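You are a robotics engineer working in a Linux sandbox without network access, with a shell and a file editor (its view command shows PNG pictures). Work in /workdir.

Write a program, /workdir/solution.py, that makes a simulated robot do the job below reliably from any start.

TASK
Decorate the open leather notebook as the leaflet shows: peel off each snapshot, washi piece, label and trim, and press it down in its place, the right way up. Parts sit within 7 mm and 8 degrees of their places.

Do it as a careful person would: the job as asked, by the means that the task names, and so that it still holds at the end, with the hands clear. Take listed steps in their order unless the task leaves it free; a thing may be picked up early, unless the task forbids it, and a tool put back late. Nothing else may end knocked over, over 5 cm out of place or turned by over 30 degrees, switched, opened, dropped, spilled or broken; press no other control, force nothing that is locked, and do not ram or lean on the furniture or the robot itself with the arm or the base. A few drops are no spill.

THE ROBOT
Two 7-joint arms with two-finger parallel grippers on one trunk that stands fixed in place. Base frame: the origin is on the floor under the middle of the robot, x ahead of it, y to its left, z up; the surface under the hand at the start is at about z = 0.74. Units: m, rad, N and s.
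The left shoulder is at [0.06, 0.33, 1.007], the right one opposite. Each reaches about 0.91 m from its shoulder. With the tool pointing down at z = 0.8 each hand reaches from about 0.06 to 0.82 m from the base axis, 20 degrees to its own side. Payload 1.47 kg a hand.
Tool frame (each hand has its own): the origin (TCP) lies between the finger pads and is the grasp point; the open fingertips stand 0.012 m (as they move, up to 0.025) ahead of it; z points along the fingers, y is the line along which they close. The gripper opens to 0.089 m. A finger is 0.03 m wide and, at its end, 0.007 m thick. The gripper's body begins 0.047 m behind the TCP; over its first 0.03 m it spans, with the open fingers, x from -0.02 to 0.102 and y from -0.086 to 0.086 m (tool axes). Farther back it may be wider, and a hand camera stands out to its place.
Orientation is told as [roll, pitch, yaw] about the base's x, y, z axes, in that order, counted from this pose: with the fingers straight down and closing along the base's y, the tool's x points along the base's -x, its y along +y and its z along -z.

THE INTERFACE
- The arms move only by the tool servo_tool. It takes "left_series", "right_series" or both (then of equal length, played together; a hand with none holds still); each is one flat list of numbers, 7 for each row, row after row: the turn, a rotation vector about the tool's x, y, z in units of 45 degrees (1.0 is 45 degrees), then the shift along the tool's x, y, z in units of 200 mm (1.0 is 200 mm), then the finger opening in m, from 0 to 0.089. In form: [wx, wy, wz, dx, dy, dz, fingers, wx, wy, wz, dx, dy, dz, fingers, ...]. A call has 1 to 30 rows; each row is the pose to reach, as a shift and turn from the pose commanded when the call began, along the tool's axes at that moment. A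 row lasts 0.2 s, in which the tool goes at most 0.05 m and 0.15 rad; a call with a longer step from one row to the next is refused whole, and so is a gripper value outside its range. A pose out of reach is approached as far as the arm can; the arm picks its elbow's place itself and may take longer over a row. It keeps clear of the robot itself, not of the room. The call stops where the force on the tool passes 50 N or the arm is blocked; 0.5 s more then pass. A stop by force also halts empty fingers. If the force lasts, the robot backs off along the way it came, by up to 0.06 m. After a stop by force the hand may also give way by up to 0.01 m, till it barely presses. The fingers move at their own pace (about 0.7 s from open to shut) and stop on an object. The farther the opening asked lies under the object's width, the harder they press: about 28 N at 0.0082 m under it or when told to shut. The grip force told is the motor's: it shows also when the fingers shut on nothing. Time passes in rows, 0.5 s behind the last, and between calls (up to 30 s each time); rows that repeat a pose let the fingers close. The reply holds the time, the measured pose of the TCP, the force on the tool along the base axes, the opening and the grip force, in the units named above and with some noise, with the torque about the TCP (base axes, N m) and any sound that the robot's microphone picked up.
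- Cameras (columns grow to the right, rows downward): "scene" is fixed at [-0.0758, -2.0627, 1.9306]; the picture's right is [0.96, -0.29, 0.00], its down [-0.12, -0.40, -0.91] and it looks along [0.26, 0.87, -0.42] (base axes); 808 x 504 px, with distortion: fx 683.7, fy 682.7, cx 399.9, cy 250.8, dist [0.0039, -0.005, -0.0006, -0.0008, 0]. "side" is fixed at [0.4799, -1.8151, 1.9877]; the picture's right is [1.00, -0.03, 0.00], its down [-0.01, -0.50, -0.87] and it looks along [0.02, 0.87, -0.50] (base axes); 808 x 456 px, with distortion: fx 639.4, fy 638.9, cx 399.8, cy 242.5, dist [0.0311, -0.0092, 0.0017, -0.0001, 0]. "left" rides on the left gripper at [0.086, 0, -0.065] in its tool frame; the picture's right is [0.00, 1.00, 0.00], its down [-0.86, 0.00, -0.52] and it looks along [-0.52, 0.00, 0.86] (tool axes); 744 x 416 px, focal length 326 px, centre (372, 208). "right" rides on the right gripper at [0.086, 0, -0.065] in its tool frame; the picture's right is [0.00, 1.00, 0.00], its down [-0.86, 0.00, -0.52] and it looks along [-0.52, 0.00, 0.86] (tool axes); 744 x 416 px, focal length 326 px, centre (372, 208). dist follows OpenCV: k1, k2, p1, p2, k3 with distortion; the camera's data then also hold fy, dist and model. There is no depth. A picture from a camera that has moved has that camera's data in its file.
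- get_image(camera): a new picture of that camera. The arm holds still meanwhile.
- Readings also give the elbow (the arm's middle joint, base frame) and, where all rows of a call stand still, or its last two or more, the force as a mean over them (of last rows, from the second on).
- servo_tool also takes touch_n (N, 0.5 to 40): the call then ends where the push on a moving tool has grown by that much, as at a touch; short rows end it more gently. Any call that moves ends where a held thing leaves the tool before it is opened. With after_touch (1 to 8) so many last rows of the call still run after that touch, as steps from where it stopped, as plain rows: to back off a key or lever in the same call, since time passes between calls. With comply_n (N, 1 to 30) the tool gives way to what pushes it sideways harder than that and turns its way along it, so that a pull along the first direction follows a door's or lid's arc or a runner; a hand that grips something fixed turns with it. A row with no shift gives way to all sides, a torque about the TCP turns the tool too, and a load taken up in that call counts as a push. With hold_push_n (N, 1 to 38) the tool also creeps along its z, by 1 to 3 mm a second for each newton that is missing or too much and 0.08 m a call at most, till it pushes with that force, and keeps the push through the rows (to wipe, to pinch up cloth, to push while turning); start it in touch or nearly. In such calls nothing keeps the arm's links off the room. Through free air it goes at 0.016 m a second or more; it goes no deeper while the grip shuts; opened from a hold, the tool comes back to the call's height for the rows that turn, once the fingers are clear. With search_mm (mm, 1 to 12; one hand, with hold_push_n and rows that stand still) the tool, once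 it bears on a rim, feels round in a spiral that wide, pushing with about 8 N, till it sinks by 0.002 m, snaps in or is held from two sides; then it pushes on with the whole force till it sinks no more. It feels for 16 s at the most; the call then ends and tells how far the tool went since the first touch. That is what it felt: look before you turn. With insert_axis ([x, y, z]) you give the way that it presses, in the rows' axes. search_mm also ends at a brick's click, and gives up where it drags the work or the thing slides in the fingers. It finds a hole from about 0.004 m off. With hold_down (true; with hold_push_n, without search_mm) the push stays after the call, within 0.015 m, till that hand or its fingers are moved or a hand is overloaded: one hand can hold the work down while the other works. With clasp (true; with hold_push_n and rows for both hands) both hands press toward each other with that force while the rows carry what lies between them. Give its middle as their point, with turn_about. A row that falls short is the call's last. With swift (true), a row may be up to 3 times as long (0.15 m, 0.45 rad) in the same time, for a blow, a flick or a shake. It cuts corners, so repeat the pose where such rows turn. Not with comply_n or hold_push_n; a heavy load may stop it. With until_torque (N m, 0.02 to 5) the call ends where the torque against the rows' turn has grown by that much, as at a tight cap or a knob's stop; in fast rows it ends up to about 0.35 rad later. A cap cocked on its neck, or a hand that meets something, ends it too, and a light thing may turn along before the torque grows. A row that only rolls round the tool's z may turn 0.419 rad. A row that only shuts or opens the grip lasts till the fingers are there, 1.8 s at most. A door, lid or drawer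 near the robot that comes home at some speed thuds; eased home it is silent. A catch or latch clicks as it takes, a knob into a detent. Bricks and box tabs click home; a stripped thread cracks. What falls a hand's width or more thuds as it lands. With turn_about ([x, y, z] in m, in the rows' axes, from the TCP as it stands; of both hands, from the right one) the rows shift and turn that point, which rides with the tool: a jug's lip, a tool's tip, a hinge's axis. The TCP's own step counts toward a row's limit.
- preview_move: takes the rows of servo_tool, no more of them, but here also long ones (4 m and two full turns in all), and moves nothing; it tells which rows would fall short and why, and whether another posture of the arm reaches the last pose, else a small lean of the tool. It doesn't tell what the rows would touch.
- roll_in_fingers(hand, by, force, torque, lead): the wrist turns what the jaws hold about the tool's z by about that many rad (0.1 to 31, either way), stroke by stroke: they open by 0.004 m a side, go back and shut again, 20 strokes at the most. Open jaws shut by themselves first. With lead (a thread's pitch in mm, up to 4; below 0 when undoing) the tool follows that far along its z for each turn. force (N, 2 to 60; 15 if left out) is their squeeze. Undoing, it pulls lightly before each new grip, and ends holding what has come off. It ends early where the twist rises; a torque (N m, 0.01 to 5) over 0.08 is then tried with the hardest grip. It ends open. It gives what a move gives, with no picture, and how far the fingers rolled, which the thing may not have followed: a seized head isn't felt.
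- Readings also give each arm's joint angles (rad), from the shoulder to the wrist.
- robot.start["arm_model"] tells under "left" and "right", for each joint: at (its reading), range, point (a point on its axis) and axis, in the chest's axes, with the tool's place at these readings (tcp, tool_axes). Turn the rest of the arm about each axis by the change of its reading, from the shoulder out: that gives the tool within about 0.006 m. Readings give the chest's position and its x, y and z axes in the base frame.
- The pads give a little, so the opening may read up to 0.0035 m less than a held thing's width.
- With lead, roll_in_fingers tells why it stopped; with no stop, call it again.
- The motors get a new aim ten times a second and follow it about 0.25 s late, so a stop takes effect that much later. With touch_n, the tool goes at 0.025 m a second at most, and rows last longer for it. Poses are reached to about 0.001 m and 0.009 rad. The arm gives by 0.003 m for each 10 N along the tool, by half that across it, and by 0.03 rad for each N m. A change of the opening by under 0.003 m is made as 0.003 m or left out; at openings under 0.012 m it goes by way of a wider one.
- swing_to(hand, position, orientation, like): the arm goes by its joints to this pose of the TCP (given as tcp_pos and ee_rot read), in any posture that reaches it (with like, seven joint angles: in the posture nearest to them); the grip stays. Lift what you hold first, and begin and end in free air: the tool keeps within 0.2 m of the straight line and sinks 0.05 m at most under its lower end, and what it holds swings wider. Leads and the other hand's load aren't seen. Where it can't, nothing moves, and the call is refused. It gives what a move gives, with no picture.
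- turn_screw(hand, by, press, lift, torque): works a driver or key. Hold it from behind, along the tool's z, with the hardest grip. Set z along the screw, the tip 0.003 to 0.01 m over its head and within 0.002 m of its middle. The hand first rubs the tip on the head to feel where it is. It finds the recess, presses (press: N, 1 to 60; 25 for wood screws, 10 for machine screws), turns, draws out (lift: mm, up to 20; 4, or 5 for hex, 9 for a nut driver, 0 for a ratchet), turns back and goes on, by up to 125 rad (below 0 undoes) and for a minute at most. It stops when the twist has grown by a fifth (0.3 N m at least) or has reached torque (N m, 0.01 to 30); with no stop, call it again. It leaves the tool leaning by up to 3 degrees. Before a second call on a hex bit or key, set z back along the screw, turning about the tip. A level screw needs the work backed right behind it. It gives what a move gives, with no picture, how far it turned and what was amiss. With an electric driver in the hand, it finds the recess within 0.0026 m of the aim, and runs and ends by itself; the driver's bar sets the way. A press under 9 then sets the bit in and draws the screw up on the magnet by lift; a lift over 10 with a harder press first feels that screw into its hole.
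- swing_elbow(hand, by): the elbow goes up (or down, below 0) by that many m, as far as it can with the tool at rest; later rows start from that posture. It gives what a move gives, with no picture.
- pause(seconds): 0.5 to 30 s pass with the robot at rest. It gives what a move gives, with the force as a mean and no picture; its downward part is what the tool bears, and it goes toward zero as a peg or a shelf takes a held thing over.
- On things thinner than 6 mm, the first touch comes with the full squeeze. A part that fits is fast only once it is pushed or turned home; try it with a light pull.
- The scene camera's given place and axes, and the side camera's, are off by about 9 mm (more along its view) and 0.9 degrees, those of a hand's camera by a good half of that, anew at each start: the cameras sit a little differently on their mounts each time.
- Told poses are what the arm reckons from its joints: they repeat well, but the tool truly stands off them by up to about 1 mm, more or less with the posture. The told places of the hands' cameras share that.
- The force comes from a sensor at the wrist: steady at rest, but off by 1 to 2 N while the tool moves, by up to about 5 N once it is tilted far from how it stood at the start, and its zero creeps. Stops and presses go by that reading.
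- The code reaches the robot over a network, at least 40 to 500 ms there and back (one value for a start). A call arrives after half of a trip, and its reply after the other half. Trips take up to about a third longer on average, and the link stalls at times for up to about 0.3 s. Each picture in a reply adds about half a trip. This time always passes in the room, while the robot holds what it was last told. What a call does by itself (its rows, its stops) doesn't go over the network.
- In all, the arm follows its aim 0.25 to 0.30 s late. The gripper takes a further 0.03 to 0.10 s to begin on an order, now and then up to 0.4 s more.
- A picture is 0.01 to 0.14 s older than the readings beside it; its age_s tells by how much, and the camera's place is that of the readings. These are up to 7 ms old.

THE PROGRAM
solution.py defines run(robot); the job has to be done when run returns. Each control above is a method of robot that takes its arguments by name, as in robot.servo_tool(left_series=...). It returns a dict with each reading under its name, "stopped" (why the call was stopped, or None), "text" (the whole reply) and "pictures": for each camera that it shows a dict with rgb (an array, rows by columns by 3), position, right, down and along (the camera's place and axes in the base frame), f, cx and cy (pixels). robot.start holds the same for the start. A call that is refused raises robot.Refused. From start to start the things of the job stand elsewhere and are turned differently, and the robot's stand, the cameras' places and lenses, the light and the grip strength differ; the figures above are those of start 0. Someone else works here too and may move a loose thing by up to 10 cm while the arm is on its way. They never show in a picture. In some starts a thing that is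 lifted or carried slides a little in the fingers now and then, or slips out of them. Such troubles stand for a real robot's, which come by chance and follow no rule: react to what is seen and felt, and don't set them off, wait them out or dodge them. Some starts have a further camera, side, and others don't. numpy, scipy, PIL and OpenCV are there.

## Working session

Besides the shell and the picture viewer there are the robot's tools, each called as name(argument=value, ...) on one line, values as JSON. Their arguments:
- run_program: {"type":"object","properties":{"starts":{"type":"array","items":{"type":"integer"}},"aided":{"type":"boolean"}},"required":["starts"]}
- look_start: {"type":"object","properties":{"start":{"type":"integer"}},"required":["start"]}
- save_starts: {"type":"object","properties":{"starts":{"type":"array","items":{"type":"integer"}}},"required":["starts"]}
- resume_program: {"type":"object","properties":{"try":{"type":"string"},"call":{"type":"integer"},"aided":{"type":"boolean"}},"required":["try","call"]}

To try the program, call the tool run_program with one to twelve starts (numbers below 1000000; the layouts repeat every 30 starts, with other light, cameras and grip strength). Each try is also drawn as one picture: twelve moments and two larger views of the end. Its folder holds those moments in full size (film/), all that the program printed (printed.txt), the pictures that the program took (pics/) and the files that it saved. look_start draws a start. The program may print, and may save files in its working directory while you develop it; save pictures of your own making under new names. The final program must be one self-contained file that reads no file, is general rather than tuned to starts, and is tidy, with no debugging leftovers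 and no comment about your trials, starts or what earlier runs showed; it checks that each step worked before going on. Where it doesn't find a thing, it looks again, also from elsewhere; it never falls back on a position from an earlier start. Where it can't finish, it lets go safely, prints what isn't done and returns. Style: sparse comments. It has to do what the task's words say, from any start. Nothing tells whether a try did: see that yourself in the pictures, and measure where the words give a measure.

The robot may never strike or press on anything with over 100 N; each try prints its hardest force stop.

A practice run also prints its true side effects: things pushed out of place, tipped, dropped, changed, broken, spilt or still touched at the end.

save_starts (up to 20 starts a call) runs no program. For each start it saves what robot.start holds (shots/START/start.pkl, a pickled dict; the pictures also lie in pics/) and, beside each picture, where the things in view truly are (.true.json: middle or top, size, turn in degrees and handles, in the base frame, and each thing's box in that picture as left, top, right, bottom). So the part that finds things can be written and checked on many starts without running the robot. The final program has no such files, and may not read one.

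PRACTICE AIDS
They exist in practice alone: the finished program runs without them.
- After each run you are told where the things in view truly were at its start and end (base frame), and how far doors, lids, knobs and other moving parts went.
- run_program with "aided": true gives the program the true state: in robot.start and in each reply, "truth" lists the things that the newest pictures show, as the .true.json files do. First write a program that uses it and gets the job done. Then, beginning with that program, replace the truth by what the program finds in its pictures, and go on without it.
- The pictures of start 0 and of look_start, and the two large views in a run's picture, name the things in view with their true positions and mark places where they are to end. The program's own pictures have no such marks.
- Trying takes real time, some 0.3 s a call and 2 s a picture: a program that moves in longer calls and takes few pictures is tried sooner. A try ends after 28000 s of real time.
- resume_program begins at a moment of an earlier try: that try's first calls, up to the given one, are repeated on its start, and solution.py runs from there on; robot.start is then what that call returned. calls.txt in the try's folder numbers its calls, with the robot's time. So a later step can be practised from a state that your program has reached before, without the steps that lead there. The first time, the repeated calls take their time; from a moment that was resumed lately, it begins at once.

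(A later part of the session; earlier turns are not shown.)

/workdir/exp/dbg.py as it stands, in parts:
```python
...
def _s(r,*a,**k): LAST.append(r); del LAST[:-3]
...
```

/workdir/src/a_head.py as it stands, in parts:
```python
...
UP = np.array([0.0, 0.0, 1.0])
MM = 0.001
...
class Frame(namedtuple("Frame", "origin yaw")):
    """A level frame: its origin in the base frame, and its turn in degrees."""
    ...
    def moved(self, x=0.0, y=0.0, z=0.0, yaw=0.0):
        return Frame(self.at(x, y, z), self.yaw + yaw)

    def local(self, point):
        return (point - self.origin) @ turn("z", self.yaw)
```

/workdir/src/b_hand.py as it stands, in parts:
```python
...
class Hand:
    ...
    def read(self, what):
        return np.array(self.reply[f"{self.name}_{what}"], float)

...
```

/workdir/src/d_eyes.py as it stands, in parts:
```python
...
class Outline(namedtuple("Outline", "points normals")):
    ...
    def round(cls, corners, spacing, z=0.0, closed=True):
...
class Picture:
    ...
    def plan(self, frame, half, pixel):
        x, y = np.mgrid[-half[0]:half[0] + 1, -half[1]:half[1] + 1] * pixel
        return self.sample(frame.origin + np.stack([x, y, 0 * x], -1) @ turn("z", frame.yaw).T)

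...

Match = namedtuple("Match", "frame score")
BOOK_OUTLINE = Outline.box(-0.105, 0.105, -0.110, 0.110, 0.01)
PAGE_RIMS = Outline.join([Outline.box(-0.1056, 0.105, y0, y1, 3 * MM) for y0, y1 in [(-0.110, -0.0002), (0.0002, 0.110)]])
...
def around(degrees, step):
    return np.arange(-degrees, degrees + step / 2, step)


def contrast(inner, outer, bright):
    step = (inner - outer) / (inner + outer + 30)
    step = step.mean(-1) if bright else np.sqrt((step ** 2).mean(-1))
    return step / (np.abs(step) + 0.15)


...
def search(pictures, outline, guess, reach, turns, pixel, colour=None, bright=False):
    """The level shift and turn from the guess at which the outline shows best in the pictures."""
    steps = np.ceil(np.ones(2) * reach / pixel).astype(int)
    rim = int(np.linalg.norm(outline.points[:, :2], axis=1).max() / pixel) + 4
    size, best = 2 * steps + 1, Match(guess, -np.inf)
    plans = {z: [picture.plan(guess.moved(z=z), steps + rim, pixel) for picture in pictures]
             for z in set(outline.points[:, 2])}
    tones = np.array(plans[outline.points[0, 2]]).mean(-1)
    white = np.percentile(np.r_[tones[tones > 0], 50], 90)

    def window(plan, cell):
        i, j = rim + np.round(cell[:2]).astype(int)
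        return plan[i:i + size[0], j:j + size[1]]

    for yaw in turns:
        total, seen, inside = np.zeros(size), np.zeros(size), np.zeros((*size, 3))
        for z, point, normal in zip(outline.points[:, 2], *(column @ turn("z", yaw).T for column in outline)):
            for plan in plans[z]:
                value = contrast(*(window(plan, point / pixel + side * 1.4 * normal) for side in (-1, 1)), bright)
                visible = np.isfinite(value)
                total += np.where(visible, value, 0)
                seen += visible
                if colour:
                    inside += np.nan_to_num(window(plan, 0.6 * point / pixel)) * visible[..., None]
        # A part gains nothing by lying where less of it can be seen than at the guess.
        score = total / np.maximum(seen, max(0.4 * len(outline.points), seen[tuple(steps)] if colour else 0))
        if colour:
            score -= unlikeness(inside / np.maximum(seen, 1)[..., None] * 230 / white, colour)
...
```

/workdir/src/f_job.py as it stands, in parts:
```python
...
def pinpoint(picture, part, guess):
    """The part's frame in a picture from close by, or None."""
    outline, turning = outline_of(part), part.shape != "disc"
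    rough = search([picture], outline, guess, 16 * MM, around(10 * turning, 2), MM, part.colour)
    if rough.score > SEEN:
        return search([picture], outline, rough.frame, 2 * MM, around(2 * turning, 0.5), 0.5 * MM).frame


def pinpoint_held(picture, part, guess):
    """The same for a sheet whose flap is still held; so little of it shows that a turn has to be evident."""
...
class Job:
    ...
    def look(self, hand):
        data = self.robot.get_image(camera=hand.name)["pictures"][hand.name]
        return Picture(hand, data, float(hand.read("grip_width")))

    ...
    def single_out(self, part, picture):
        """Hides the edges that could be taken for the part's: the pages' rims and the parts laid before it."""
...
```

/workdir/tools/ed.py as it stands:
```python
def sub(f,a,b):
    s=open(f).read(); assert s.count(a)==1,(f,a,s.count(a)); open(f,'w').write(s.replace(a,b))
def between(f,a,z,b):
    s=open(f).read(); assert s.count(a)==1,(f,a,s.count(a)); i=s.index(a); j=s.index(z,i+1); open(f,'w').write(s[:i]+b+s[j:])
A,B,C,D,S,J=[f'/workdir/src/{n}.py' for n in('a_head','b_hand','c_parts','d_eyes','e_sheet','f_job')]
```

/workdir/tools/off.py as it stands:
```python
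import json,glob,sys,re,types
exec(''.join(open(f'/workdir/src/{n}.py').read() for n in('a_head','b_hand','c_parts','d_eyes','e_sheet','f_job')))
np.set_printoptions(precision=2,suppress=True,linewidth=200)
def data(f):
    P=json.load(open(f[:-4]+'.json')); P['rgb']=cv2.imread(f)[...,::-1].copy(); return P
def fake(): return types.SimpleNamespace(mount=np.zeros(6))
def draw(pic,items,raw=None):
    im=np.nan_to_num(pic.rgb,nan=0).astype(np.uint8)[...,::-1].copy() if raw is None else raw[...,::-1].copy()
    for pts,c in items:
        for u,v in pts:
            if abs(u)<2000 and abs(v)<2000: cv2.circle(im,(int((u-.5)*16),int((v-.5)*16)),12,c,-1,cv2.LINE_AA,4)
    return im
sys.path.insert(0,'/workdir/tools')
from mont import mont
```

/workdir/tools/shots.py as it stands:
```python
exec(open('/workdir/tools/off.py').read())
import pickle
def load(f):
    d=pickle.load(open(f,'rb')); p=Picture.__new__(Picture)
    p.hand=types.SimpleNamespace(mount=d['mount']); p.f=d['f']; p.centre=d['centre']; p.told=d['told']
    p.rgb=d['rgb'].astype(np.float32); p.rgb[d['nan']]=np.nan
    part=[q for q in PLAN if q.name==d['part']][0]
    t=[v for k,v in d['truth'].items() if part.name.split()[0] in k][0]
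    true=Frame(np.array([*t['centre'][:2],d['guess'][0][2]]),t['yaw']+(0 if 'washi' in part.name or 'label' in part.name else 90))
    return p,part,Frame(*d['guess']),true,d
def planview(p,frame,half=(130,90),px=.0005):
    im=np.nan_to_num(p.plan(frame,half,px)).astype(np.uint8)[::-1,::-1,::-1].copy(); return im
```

```bash
cd /workdir; grep -v "swing .* \[ 0\.[034] -0\.[24] .0\.   [12]\.3" runs/061_start47/printed.txt | cut -c1-200 | head -112
```

```text
[4s #4] spot_book True 0.67 [6. 1. 2.] 0.0
      swing right 4.2 [ 0.  -0.2 -0.   1.3 -0.   2.1  0. ]
[25s #14] spot_book True 0.69 [6.  1.  0.1] 0.0
[44s #29] calibrated left [ 5.3 -0.9 -2.2  1.   8.1 -9.5] 504 [440.9  48.8 753.1] [ 0.9 -1.2  0.1] 0.0
      swing left 3.2 [ 0.1 -0.2 -0.   1.3 -0.   2.1  0. ]
[68s #46] calibrated right [-0.2  0.4 -2.5 11.2 -3.9  2.6] 488 [440.   48.6 753.1] [-0.  -1.4  0.1] 0.1
  shelved 14 of 14 missing [] max err 2.0513776985012306
[74s #50] snow snapshot right (-90, 1, 50, 68) [ 0.4 -0.4 -0.   2.3 -0.   1.3  0.4]
    [78s #52] pinpoint 0.59 from guess [-2.  -0.5  0. ] 0.5 err [-0.1 -1.3  0.1] 0.6 
    [92s #58] peel w 0.4 q [ 0.3 -0.5 -0.2  2.8 -0.8  0.2 -0.8] 
    flat [ 1.5 -1.   0. ] 0.0
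    [114s #69] lay w 31.2 q [ 0.3  0.3  0.4  2.2 -0.   0.7 -0.8] -4,-1,17 -5,0,18 1,2,5
    [115s #71] pinpoint 0.41 from guess [2.5 0.5 0. ] -0.5 err [-0.2 -1.5  0.1] -0.6 TRUE OFF [2.7 0.8 0. ] 0.0
    [135s #79] press w 0.0 q [ 0.3  0.2  0.4  2.3 -0.2  0.6 -0.7] -4,-7,18 -6,-5,18 -7,-6,20 -6,-4,17 -6,-5,19 -7,-6,21
    [136s #81] pinpoint 0.42 from guess [2.5 0.5 0. ] -0.5 err [ 0.2 -1.5  0.1] -0.5 TRUE OFF [2.7 0.8 0. ] 0.0
[140s #85] sunset snapshot right (-90, 1, 32, 68) [ 0.4 -0.4 -0.   2.3 -0.   1.3  0.4]
    [144s #87] pinpoint 0.67 from guess [-2.  -0.5  0. ] 0.5 err [-0.3 -1.4  0.1] 0.6 
    wiggle 3 [0.8 0.1 0.5]
    [159s #94] peel w 0.4 q [ 0.1 -0.4  0.4  2.7 -1.9  0.3  0.7] 0,2,-10
    flat [ 0. -1.  0.] 0.0
    [181s #105] lay w 24.0 q [ 0.3  0.5  0.4  1.9 -0.1  0.9 -0.9] 1,-1,10 -1,-1,14 1,0,6
    [182s #107] pinpoint 0.72 from guess [ 4.  -0.5  0. ] 0.5 err [-0.6 -1.7  0.1] 0.4 TRUE OFF [ 3.9 -0.   0. ] 0.0
    [202s #115] press w 0.0 q [ 0.3  0.4  0.4  2.  -0.2  0.7 -0.8] -6,-5,17 -6,-5,19 -7,-5,18 -7,-5,18 -7,-7,21 -7,-5,21
    [204s #117] pinpoint 0.72 from guess [ 4.  -0.5  0. ] 0.5 err [-0.5 -1.1  0.1] 0.6 TRUE OFF [ 3.9 -1.   0. ] 0.0
      swing right 3.2 [-0.  -0.2  0.   1.3  0.   2.1 -0. ]
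[211s #122] meadow snapshot left (90, -1, 32, 68) [ 0.4 -0.4 -0.   2.3 -0.   1.3  0.4]
    [215s #124] pinpoint 0.56 from guess [-0.5  1.   0. ] -0.5 err [ 0.7 -0.1  0.1] -0.4 
    wiggle 3 [-2.2 -0.3  0.9]
    [229s #131] peel w 0.4 q [ 0.5 -0.5 -0.3  2.8 -2.2  0.3  0.6] 0,-2,-7
    flat [ 0.5 -2.   0. ] 0.0
    [249s #141] lay w 24.8 q [ 0.3  0.1  0.3  2.5  0.1  0.7 -1. ] -3,2,5 -6,1,15 0,0,6
    [250s #143] pinpoint 0.65 from guess [ 0.5 -2.   0. ] -0.5 err [ 0.6 -0.2  0.1] -0.7 TRUE OFF [ 1.3 -2.4  0. ] 0.0
    [270s #151] press w 0.0 q [ 0.4  0.1  0.3  2.5 -0.1  0.6 -0.9] -10,6,24 -8,4,19 -8,5,18 -8,4,20 -8,6,21 -7,4,18
    [271s #153] pinpoint 0.66 from guess [ 0.5 -2.   0. ] -0.5 err [ 0.8 -0.1  0.1] -0.7 TRUE OFF [ 1.3 -2.4  0. ] 0.0
[276s #157] lake snapshot left (90, -1, 50, 68) [ 0.4 -0.4 -0.   2.3  0.   1.3  0.4]
    [280s #159] pinpoint 0.66 from guess [-0.5  1.5  0. ] -0.5 err [0.6 0.4 0.1] -0.4 
    [292s #165] peel w 0.4 q [ 0.3 -0.6 -0.4  2.8 -0.6  0.2 -1.2] -3,0,1
    flat [-0.5 -2.5  0. ] 0.0
    [314s #176] lay w 32.8 q [ 0.3  0.3  0.2  2.1 -0.   0.8 -1.1] -8,2,20 -8,0,18 0,0,5
    [316s #178] pinpoint 0.71 from guess [ 2. -2.  0.] -0.5 err [ 0.9 -0.2  0.1] 0.4 TRUE OFF [ 2.6 -2.4  0. ] -1.0
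    [335s #186] press w 0.0 q [ 0.3  0.3  0.2  2.2 -0.1  0.6 -1. ] -7,4,16 -8,5,17 -8,4,18 -10,5,21 -8,5,20 -9,6,20
    [337s #188] pinpoint 0.71 from guess [ 2. -2.  0.] -0.5 err [ 0.7 -0.3  0.1] 0.2 TRUE OFF [ 2.6 -3.4  0. ] -1.0
      pv 6 row 3: joint 4 at its end (1 is at the shoulder); short by 0.03 m and 
      pv 6 row 3: joint 4 at its end (1 is at the shoulder); short by 0.037 m and
      pv 6 row 3: joint 4 at its end (1 is at the shoulder); short by 0.014 m and
      pv 6 row 3: joint 4 at its end (1 is at the shoulder); short by 0.014 m and
[341s #196] teal washi left (270, 1, 68, 68) [ 0.4 -0.4 -0.   2.3 -0.   1.3  0.4]
    [346s #198] pinpoint 0.43 from guess [ 1.5 -0.   0. ] 0.5 err [ 1.8 -1.3  0.1] 0.6 
    [359s #204] peel w 0.4 q [ 0.7 -0.9 -0.2  2.8 -0.5  0.9  2.3] 
    [365s #207] book True 59 [437.   48.7] -0.0 err [ 1.  -2.3  0.1] -0.0
    [370s #210] book False 0 [437.   48.7] -0.0 err [ 1.  -2.3  0.1] -0.0
    flat [ 2.  -0.5  0. ] 2.0
    [379s #214] lay w 32.8 q [ 0.8  0.4 -0.1  2.  -0.   0.8  0.7] -1,4,9 0,0,5
    [380s #216] book True 33 [436.2  50. ] 0.2 err [ 0.2 -2.   0.1] 0.2
    [380s #216] pinpoint 0.38 from guess [ 1.5 -3.1  0. ] -7.5 err [ 2.1 -4.8  0.1] -7.3 TRUE OFF [1.3 2.2 0. ] 0.0
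    [392s #221] press w 0.0 q [ 0.8  0.4 -0.1  2.1  0.1  0.7  0.5] -7,6,18 -7,6,17 -7,6,20
    [393s #223] pinpoint 0.39 from guess [ 1.3 -4.6  0. ] -10.0 err [ 1.1 -6.4  0.1] -9.8 TRUE OFF [1.3 2.2 0. ] 0.0
      pv 6 row 3: joint 4 at its end (1 is at the shoulder); short by 0.051 m and
      pv 6 row 3: joint 4 at its end (1 is at the shoulder); short by 0.047 m and
      pv 6 row 3: joint 4 at its end (1 is at the shoulder); short by 0.026 m and
      pv 6 row 3: joint 4 at its end (1 is at the shoulder); short by 0.031 m and
      pv 6 row 3: joint 4 at its end (1 is at the shoulder); short by 0.007 m and
      pv 6 row 3: joint 4 at its end (1 is at the shoulder); short by 0.007 m and
[397s #233] beige washi left (270, 1, 76, 76) [ 0.4 -0.4 -0.   2.3 -0.   1.3  0.4]
    [402s #235] pinpoint 0.48 from guess [0.5 0.  0. ] 0.5 err [ 0.7 -1.   0.1] 0.6 
    [417s #241] peel w 0.4 q [-0.  -0.8  0.2  2.7  0.1  0.9  1.7] 
    flat [1.  0.5 0. ] 0.0
    [436s #251] lay w 32.0 q [ 0.6  0.2 -0.1  2.3 -0.1  0.7  0.6] 0,5,12 1,-1,6
    [437s #253] pinpoint 0.51 from guess [0.5 2.  0. ] -0.5 err [ 1.9 -0.1  0.1] -0.5 TRUE OFF [0.3 2.6 0. ] 0.0
    [448s #258] press w 0.0 q [ 0.5  0.2 -0.1  2.4  0.   0.6  0.5] -11,6,23 -8,5,18 -8,4,20
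    [449s #260] book True 48 [437.2  48.9] -0.0 err [ 1.2 -2.1  0.1] -0.0
    [449s #260] pinpoint 0.5 from guess [0.5 2.  0. ] -0.5 err [1.3 0.7 0.1] -0.5 TRUE OFF [1.3 2.6 0. ] 0.0
      swing left 2.3 [ 0.  -0.2 -0.   1.3  0.   2.1  0. ]
[456s #265] blue washi right (-90, 1, 50, 68) [ 0.4 -0.4 -0.   2.3 -0.   1.3  0.4]
    [460s #267] pinpoint 0.68 from guess [ 0.  -0.5  0. ] 0.5 err [-0.2 -1.8  0.1] 0.6 
    [473s #273] peel w 0.4 q [ 0.9 -1.  -0.1  3.  -0.8  0.8 -0.3] 
    [479s #276] book True 95 [435.8  48.1] 0.1 err [-0.2 -2.9  0.1] 0.1
    [484s #279] book True 51 [434.5  48.7] -0.1 err [-1.5 -2.3  0.1] -0.1
    flat [ 1. -2.  0.] 0.0
    [493s #283] lay w 32.4 q [ 0.4  0.6  0.4  1.7 -0.2  0.9 -0.7] -1,0,8 1,0,6
    [494s #285] book True 83 [434.4  47.6] -0.0 err [ 0.4 -2.4  0.1] -0.0
    [494s #285] pinpoint 0.7 from guess [-0.5 -2.   0. ] 0.5 err [-1.  -1.5  0.1] 0.5 TRUE OFF [ 0.9 -2.9  0. ] 0.0
    [505s #290] press w 0.0 q [ 0.4  0.6  0.4  1.8 -0.3  0.8 -0.6] -5,-6,15 -5,-6,16 -6,-8,19
    [507s #292] book True 93 [434.3  47.8] 0.0 err [-0.7 -2.2  0.1] 0.0
    [507s #292] pinpoint 0.7 from guess [ 0. -2.  0.] 0.5 err [-0.6 -2.3  0.1] 0.5 TRUE OFF [-0.1 -1.9  0. ] 0.0
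[511s #296] red washi right (-90, 1, 50, 68) [ 0.4 -0.4  0.   2.3  0.   1.3  0.4]
    [515s #298] pinpoint 0.61 from guess [-0.5 -0.5  0. ] 0.5 err [ 0.2 -1.5  0.1] 0.6 
    [528s #304] peel w 0.4 q [ 0.8 -0.8  0.2  2.9 -0.7  0.7 -0.2] 
    flat [ 5. -0.  0.] 2.0
    flat [-0.5  2.   0. ] 0.0
    [554s #318] lay w 32.4 q [ 0.4  0.3  0.4  2.3 -0.1  0.5  0.9] 0,-5,13 0,-3,11
    [556s #320] pinpoint 0.6 from guess [-2.   2.5  0. ] -1.5 err [ 1.2 -0.9  0.1] 0.2 TRUE OFF [-2.8  3.5  0. ] -2.0
    [567s #325] press w 0.0 q [ 0.5  0.3  0.4  2.3 -0.2  0.6  1. ] -8,-10,27 -5,-6,21 -5,-7,18
    [568s #327] pinpoint 0.6 from guess [-2.   2.5  0. ] -1.5 err [ 1.7 -0.4  0.1] 0.1 TRUE OFF [-2.8  3.5  0. ] -2.0
[572s #331] pink label right (-90, 1, 32, 68) [ 0.4 -0.4 -0.   2.3 -0.   1.3  0.4]
    [576s #333] pinpoint 0.52 from guess [0.5 0.5 0. ] 0.5 err [-0.5 -0.9  0.1] 0.6 
    [588s #339] peel w 0.4 q [ 0.7 -0.8 -1.   2.8 -2.3  0.3  0.2] 1,0,3
    flat [0.5 0.5 0. ] 0.0
    [607s #349] lay w 22.4 q [0.3 0.2 0.5 2.5 0.  0.4 0.8] -1,-3,12 0,-2,10
    [608s #351] pinpoint 0.35 from guess [2. 1. 0.] 0.5 err [ 1.6 -0.4  0.1] 1.0 TRUE OFF [1.2 1.2 0. ] -1.0
    [619s #356] press w 0.0 q [ 0.4  0.2  0.4  2.4 -0.2  0.6  1. ] -5,-6,19 -4,-7,20 -6,-6,20
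    [620s #358] pinpoint 0.34 from guess [2. 3. 0.] 0.0 err [1.8 1.3 0.1] 0.5 TRUE OFF [0.2 1.2 0. ] -1.0
      swing right 2.1 [-0.  -0.2 -0.   1.3  0.   2.1  0. ]
[626s #363] yellow label left (270, 1, 32, 68) [ 0.4 -0.4 -0.   2.3 -0.   1.3  0.4]
    [630s #365] pinpoint 0.49 from guess [ 2.5 -0.5  0. ] 0.5 err [ 1.5 -1.1  0.1] 0.6 
    [642s #371] peel w 0.4 q [ 0.6 -0.6 -1.   3.   0.1 -0.5  0.9] 
    [652s #377] book True 57 [436.9  50.5] -0.5 err [-0.1 -2.5  0.1] -0.5
    flat [1. 3. 0.] -2.0
    [659s #381] book True 57 [437.4  50.5] -0.5 err [ 0.4 -2.5  0.1] -0.5
    flat [-1.  -0.5  0. ] 2.0
    [666s #385] lay w 22.8 q [ 0.6 -0.  -0.   2.6 -0.2  0.6  0.8] -2,5,11 -1,0,6
    [668s #387] pinpoint 0.49 from guess [ 0.5 -0.5  0. ] 1.0 err [1.1 0.  0.1] -0.7 TRUE OFF [ 1.7 -0.2  0. ] 2.0
```

```bash
cd /workdir; python3 - <<'E'
exec(open('/workdir/tools/shots.py').read())
ims=[]
for f in sorted(glob.glob('runs/061_start47/shot*.pkl')):
    p,part,g,t,d=load(f)
    if part.name.split()[0] in('teal','pink') : print(f[-7:-4],d['kind'],part.name); ims.append(planview(p,g,(110,55)))
cv2.imwrite('view/a.png',cv2.resize(np.hstack(ims),None,fx=1.7,fy=1.7))
E
ls runs/061_start47/pics | grep png | wc -l
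```

```text
017 pin teal washi
018 flat teal washi
019 pin teal washi
020 pin teal washi
034 pin pink label
035 flat pink label
036 pin pink label
037 pin pink label
86
```

View /workdir/view/a.png

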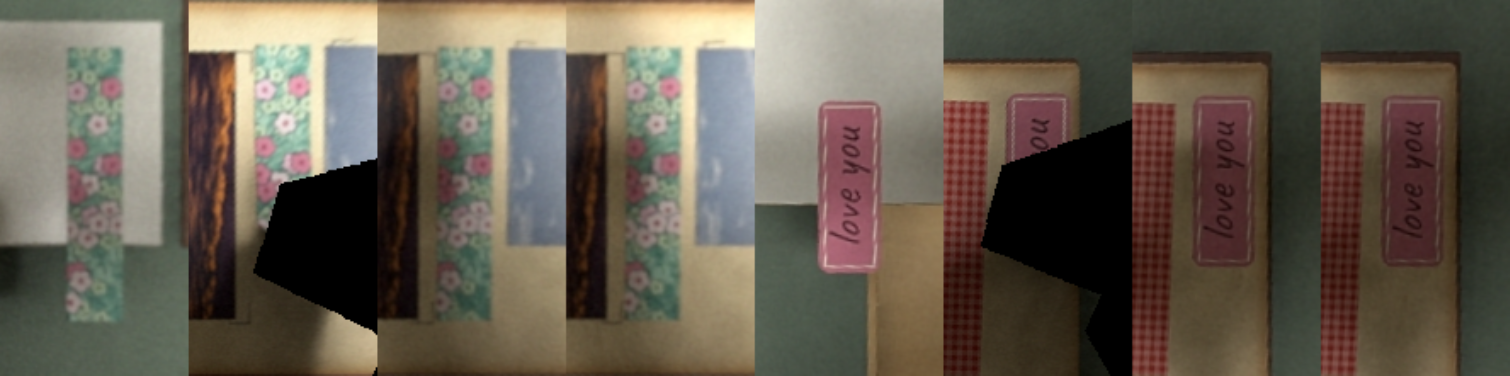

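View /workdir/runs/061_start47/film.png

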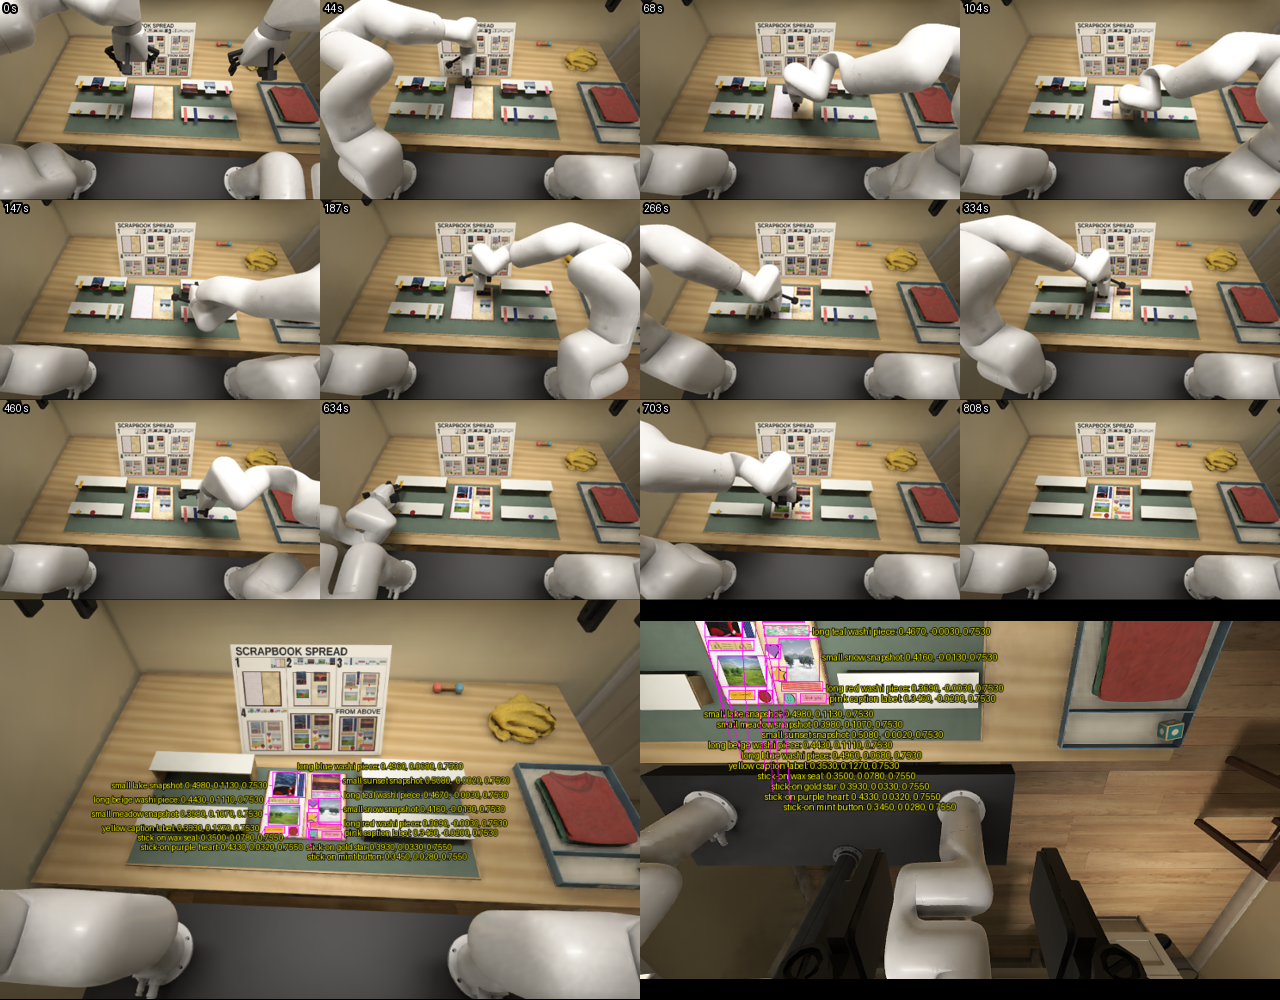

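```bash
cd /workdir; python3 - <<'E'
exec(open('tools/ed.py').read())
sub(D,'''                value = contrast(*(window(plan, point / pixel + side * 1.4 * normal) for side in (-1, 1)), bright)
''','''                inner, outer, beside = (window(plan, point / pixel + 1.4 * way)
                                        for way in (-normal, normal, normal + 2 * np.cross(UP, normal)))
                value = contrast(inner, outer, bright)
                if not bright:
                    value -= KK * np.nan_to_num(contrast(outer, beside, bright))
''')
sub(D,"/ pixel) + 4","/ pixel) + 5")
sub(D,"Match = namedtuple","KK=0.7\nMatch = namedtuple")
E
cat > tools/score.py <<'E'
exec(open('/workdir/tools/shots.py').read())
def evaluate(files,verbose=True,thr=2.5):
    out=[]
    for f in files:
        p,part,g,t,d=load(f); on=g.origin[2]<.77
        j=Job.__new__(Job); j.book=Frame(*d['book'])
        if on: j.single_out(part,p)
        SC.clear()
        if d['kind']=='pin': r=pinpoint(p,part,g); sc=SC[0]
        else:
            r=pinpoint_held(p,part,g); t=t.moved(-part.length/6*(1-np.cos(np.radians(68)))); sc=max(SC)
        kind=d['kind']+('P' if on else 'S')
        e=t.local(r.origin)[:2]*1e3 if r else np.array([99,99]); y=r.yaw-t.yaw if r else 99
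        if part.shape=='disc': y=0
        out.append((kind,part.name.split()[0],sc,*e,y))
        if verbose and (np.hypot(*e)>thr or abs(y)>2.9): print('  ',f[5:8],f[-7:-4],kind,part.name,round(sc,2),e,round(y,1))
    for k in('pinS','pinP','flatP'):
        a=np.array([o[2:] for o in out if o[0]==k])
        if len(a): print(k,len(a),'min score',np.sort(a[:,0])[:4],'rms',np.sqrt((a[:,1:]**2).mean(0)))
SC=[]; _s=search
def search(*a,**k):
    r=_s(*a,**k); SC.append(r.score); return r
E
python3 - <<'E'
exec(open('/workdir/tools/score.py').read())
SEEN=0
for KK in (0,.5,1.):
    print('KK',KK); evaluate(sorted(glob.glob('runs/05[69]*/shot*.pkl')+glob.glob('runs/061*/shot*.pkl')),thr=3)
E
```

```text
KK 0
   061 006 flatP sunset snapshot 0.72 [ 5.85 -0.81] -0.1
   061 019 pinP teal washi 0.38 [ 2.7  -4.42] -7.3
   061 020 pinP teal washi 0.38 [ 1.33 -4.92] -7.3
   061 030 flatP red washi 0.55 [ 3.18 -1.5 ] 1.6
pinS 19 min score [0.43 0.48 0.49 0.51] rms [0.89 1.   0.67]
pinP 32 min score [0.32 0.34 0.38 0.38] rms [1.15 1.55 1.96]
flatP 16 min score [0.33 0.41 0.45 0.46] rms [2.04 1.22 1.04]
KK 0.5
   061 006 flatP sunset snapshot 0.64 [ 5.85 -0.81] -0.1
   061 020 pinP teal washi 0.28 [ 0.9  -4.36] -7.3
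   061 030 flatP red washi 0.47 [ 3.18 -2.  ] 1.6
pinS 19 min score [0.37 0.38 0.38 0.41] rms [0.85 1.03 0.62]
pinP 32 min score [0.25 0.28 0.29 0.29] rms [1.12 1.3  1.42]
flatP 16 min score [0.28 0.37 0.4  0.41] rms [2.07 1.18 1.  ]
KK 1.0
   056 005 flatP yellow label 0.36 [ 0.77 -4.03] -2.1
   061 006 flatP sunset snapshot 0.55 [ 5.85 -0.81] -0.1
   061 017 pinS teal washi 0.32 [ 2.76 -1.29] -0.4
   061 030 flatP red washi 0.43 [ 3.18 -1.5 ] -0.4
pinS 19 min score [0.22 0.24 0.31 0.32] rms [1.04 1.02 0.89]
pinP 32 min score [0.13 0.14 0.18 0.19] rms [1.15 1.03 0.66]
flatP 16 min score [0.24 0.32 0.34 0.36] rms [2.19 1.46 0.94]
```

```bash
cd /workdir; cat > /tmp/t8.py <<'E'
exec(open('/workdir/tools/shots.py').read())
PX=0.5*MM
def detail(plan):
    tone=np.log(plan+20); seen=np.isfinite(tone).astype(np.float32); tone=np.nan_to_num(tone)
    fine,coarse=(cv2.GaussianBlur(tone,(0,0),s)/(cv2.GaussianBlur(seen,(0,0),s)+1e-6) for s in (S1,S2))
    return (fine-coarse)*seen,seen
def portrait(pic,part,frame):
    half=np.array([part.length,part.width])/2/PX
    inside=pic.plan(frame,(half-1).astype(int),PX); white=np.nanpercentile(pic.plan(frame,(half+16).astype(int),PX).mean(-1),95)
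    return detail(np.pad(inside,((5,5),(5,5),(0,0)),constant_values=WH*white))[0]
def match(pic,look,guess,reach,turns):
    steps=round(reach/PX); best=Match(guess,-1)
    for yaw in turns:
        fr=guess.moved(yaw=yaw); plan,seen=detail(pic.plan(fr,np.array(look.shape[:2])//2+steps,PX))
        ab,aa,bb=(cv2.matchTemplate(a,b,cv2.TM_CCORR) for a,b in[(plan,look),(plan**2,np.ones_like(look)),(seen,look**2)])
        score=ab/np.sqrt(np.maximum(aa,1e-3)*np.maximum(bb,bb[steps,steps]))
        at=np.unravel_index(np.argmax(score),score.shape)
        if score[at]>best.score: best=Match(fr.moved(*(np.array(at)-steps)*PX),score[at])
    return best
def ev(files,verbose):
    out=[]
    for f in files:
        p,part,g,t,d=load(f); on=g.origin[2]<.77
        if part.shape!='paper': continue
        if not on: look=portrait(p,part,pinpoint(p,part,g)); continue
        if d['kind']=='flat': t=t.moved(-part.length/6*(1-np.cos(np.radians(68))))
        L=look.copy()
        if d['kind']=='flat': L[:round(part.length/3/PX)+10]=0
        m=match(p,L,g,14*MM,around(14,1)); e=t.local(m.frame.origin)[:2]*1e3; y=m.frame.yaw-t.yaw
        out.append((d['kind']=='flat',m.score,*e,y))
        if verbose: print(f[5:8],f[-7:-4],d['kind'],part.name,round(float(m.score),2),e,round(y,1))
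    a=np.array(out)
    for k in(0,1): b=a[a[:,0]==k]; print(k,np.sort(b[:,1])[:4],np.sqrt((b[:,2:]**2).mean(0)))
F=sorted(glob.glob('runs/05[69]*/shot*.pkl')+glob.glob('runs/061*/shot*.pkl'))
S1,S2,WH=1,6,.85
ev(F,True)
E
python3 /tmp/t8.py; python3 - <<'E'
exec(open('/workdir/tools/shots.py').read())
ims=[]
for k in (2,5,6,7,10,14,22,26,30):
    p,part,g,t,d=load(f'runs/061_start47/shot{k:03d}.pkl'); ims.append(planview(p,g,(110,90 if k<20 else 40)))
cv2.imwrite('view/a.png',cv2.resize(np.hstack(ims),None,fx=1.1,fy=1.1))
E
```

```text
056 002 flat pink label 0.69 [0.74 0.1 ] 0.9
056 003 pin pink label 0.73 [0.08 0.22] -0.3
056 005 flat yellow label 0.49 [ 3.69 -5.64] -1.1
056 006 pin yellow label 0.83 [ 0.15 -0.9 ] 0.5
056 008 flat lake snapshot 0.82 [0.54 0.  ] 0.5
059 002 flat snow snapshot 0.62 [ 0.37 -1.35] -1.7
059 003 pin snow snapshot 0.9 [-1.2  -1.12] -0.9
059 004 pin snow snapshot 0.9 [-0.85 -1.55] -0.8
061 002 flat snow snapshot 0.6 [-0.42 -1.97] 0.8
061 003 pin snow snapshot 0.87 [-0.68 -1.54] -0.1
061 004 pin snow snapshot 0.87 [-0.33 -1.55] -0.0
061 006 flat sunset snapshot 0.72 [ 6.38 -1.31] 0.9
061 007 pin sunset snapshot 0.88 [-0.55 -1.66] 0.9
061 008 pin sunset snapshot 0.88 [-0.5  -1.05] 1.1
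061 010 flat meadow snapshot 0.59 [ 2.61 -0.39] -0.2
061 011 pin meadow snapshot 0.87 [ 1.14 -0.25] -0.2
061 012 pin meadow snapshot 0.88 [ 0.78 -0.13] -0.2
061 014 flat lake snapshot 0.82 [ 2.01 -0.03] -0.3
061 015 pin lake snapshot 0.93 [ 0.82 -0.22] -0.1
061 016 pin lake snapshot 0.93 [ 0.62 -0.32] -0.3
061 018 flat teal washi 0.67 [ 1.86 -0.69] -0.0
061 019 pin teal washi 0.79 [1.62 0.72] 0.2
061 020 pin teal washi 0.8 [0.82 0.64] 0.2
061 022 flat beige washi 0.8 [-0.62 -0.44] -0.1
061 023 pin beige washi 0.88 [ 0.94 -0.14] -0.0
061 024 pin beige washi 0.88 [0.31 0.65] -0.0
061 026 flat blue washi 0.85 [-1.02 -1.49] -0.1
061 027 pin blue washi 0.93 [-0.97 -1.51] -0.0
061 028 pin blue washi 0.92 [-1.06 -2.25] 0.0
061 030 flat red washi 0.72 [ 2.69 -0.5 ] -0.4
061 031 flat red washi 0.76 [ 0.9  -0.87] 0.6
061 032 pin red washi 0.83 [ 1.18 -0.83] 0.7
061 033 pin red washi 0.82 [ 1.74 -0.37] 0.6
061 035 flat pink label 0.75 [ 2.15 -0.54] 0.5
061 036 pin pink label 0.78 [1.6  0.15] 1.5
061 037 pin pink label 0.73 [ 1.79 -0.14] 1.5
061 039 flat yellow label 0.87 [ 2.32 -0.68] -0.5
061 040 flat yellow label 0.8 [2.3 0. ] -0.5
061 041 pin yellow label 0.8 [1.05 0.  ] 0.3
061 042 pin yellow label 0.8 [ 1.69 -0.61] 0.4
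0 [0.73 0.73 0.78 0.79] [1.06 0.99 0.63]
1 [0.49 0.59 0.6  0.62] [2.43 1.66 0.72]
```

View /workdir/view/a.png

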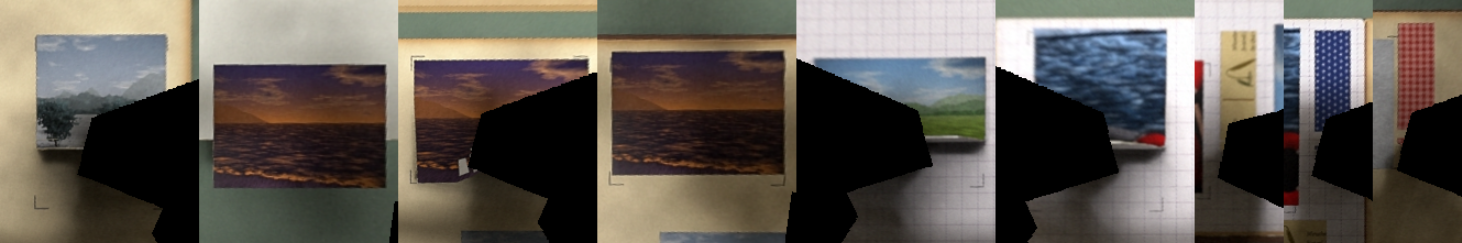

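```bash
cd /workdir; python3 - <<'E'
import pickle,cv2,numpy as np,glob,json
ims=[]
for k in (6,10):
    d=pickle.load(open(f'runs/061_start47/shot{k:03d}.pkl','rb')); pos=d['told'][0]
    f=min(glob.glob('runs/061_start47/pics/*.json'),key=lambda f:np.linalg.norm(np.array(json.load(open(f))['position'])-pos)); print(f)
    print([v for n,v in d['truth'].items() if d['part'].split()[0] in n])
    ims.append(cv2.resize(cv2.imread(f[:-5]+'.png')[60:416,130:620],None,fx=1.5,fy=1.5))
cv2.imwrite('view/a.png',np.hstack(ims))
E
```

```text
runs/061_start47/pics/124_right.json
[{'name': 'small sunset snapshot', 'centre': [0.504, -0.006, 0.763], 'size': [0.078, 0.056, 0.0], 'yaw': -90.0, 'tilt': 5, 'foot_top_z': [0.753, 0.772]}]
runs/061_start47/pics/167_left.json
[{'name': 'small meadow snapshot', 'centre': [0.4, 0.104, 0.762], 'size': [0.078, 0.056, 0.0], 'yaw': -90.0, 'tilt': 2, 'foot_top_z': [0.753, 0.772]}]
```

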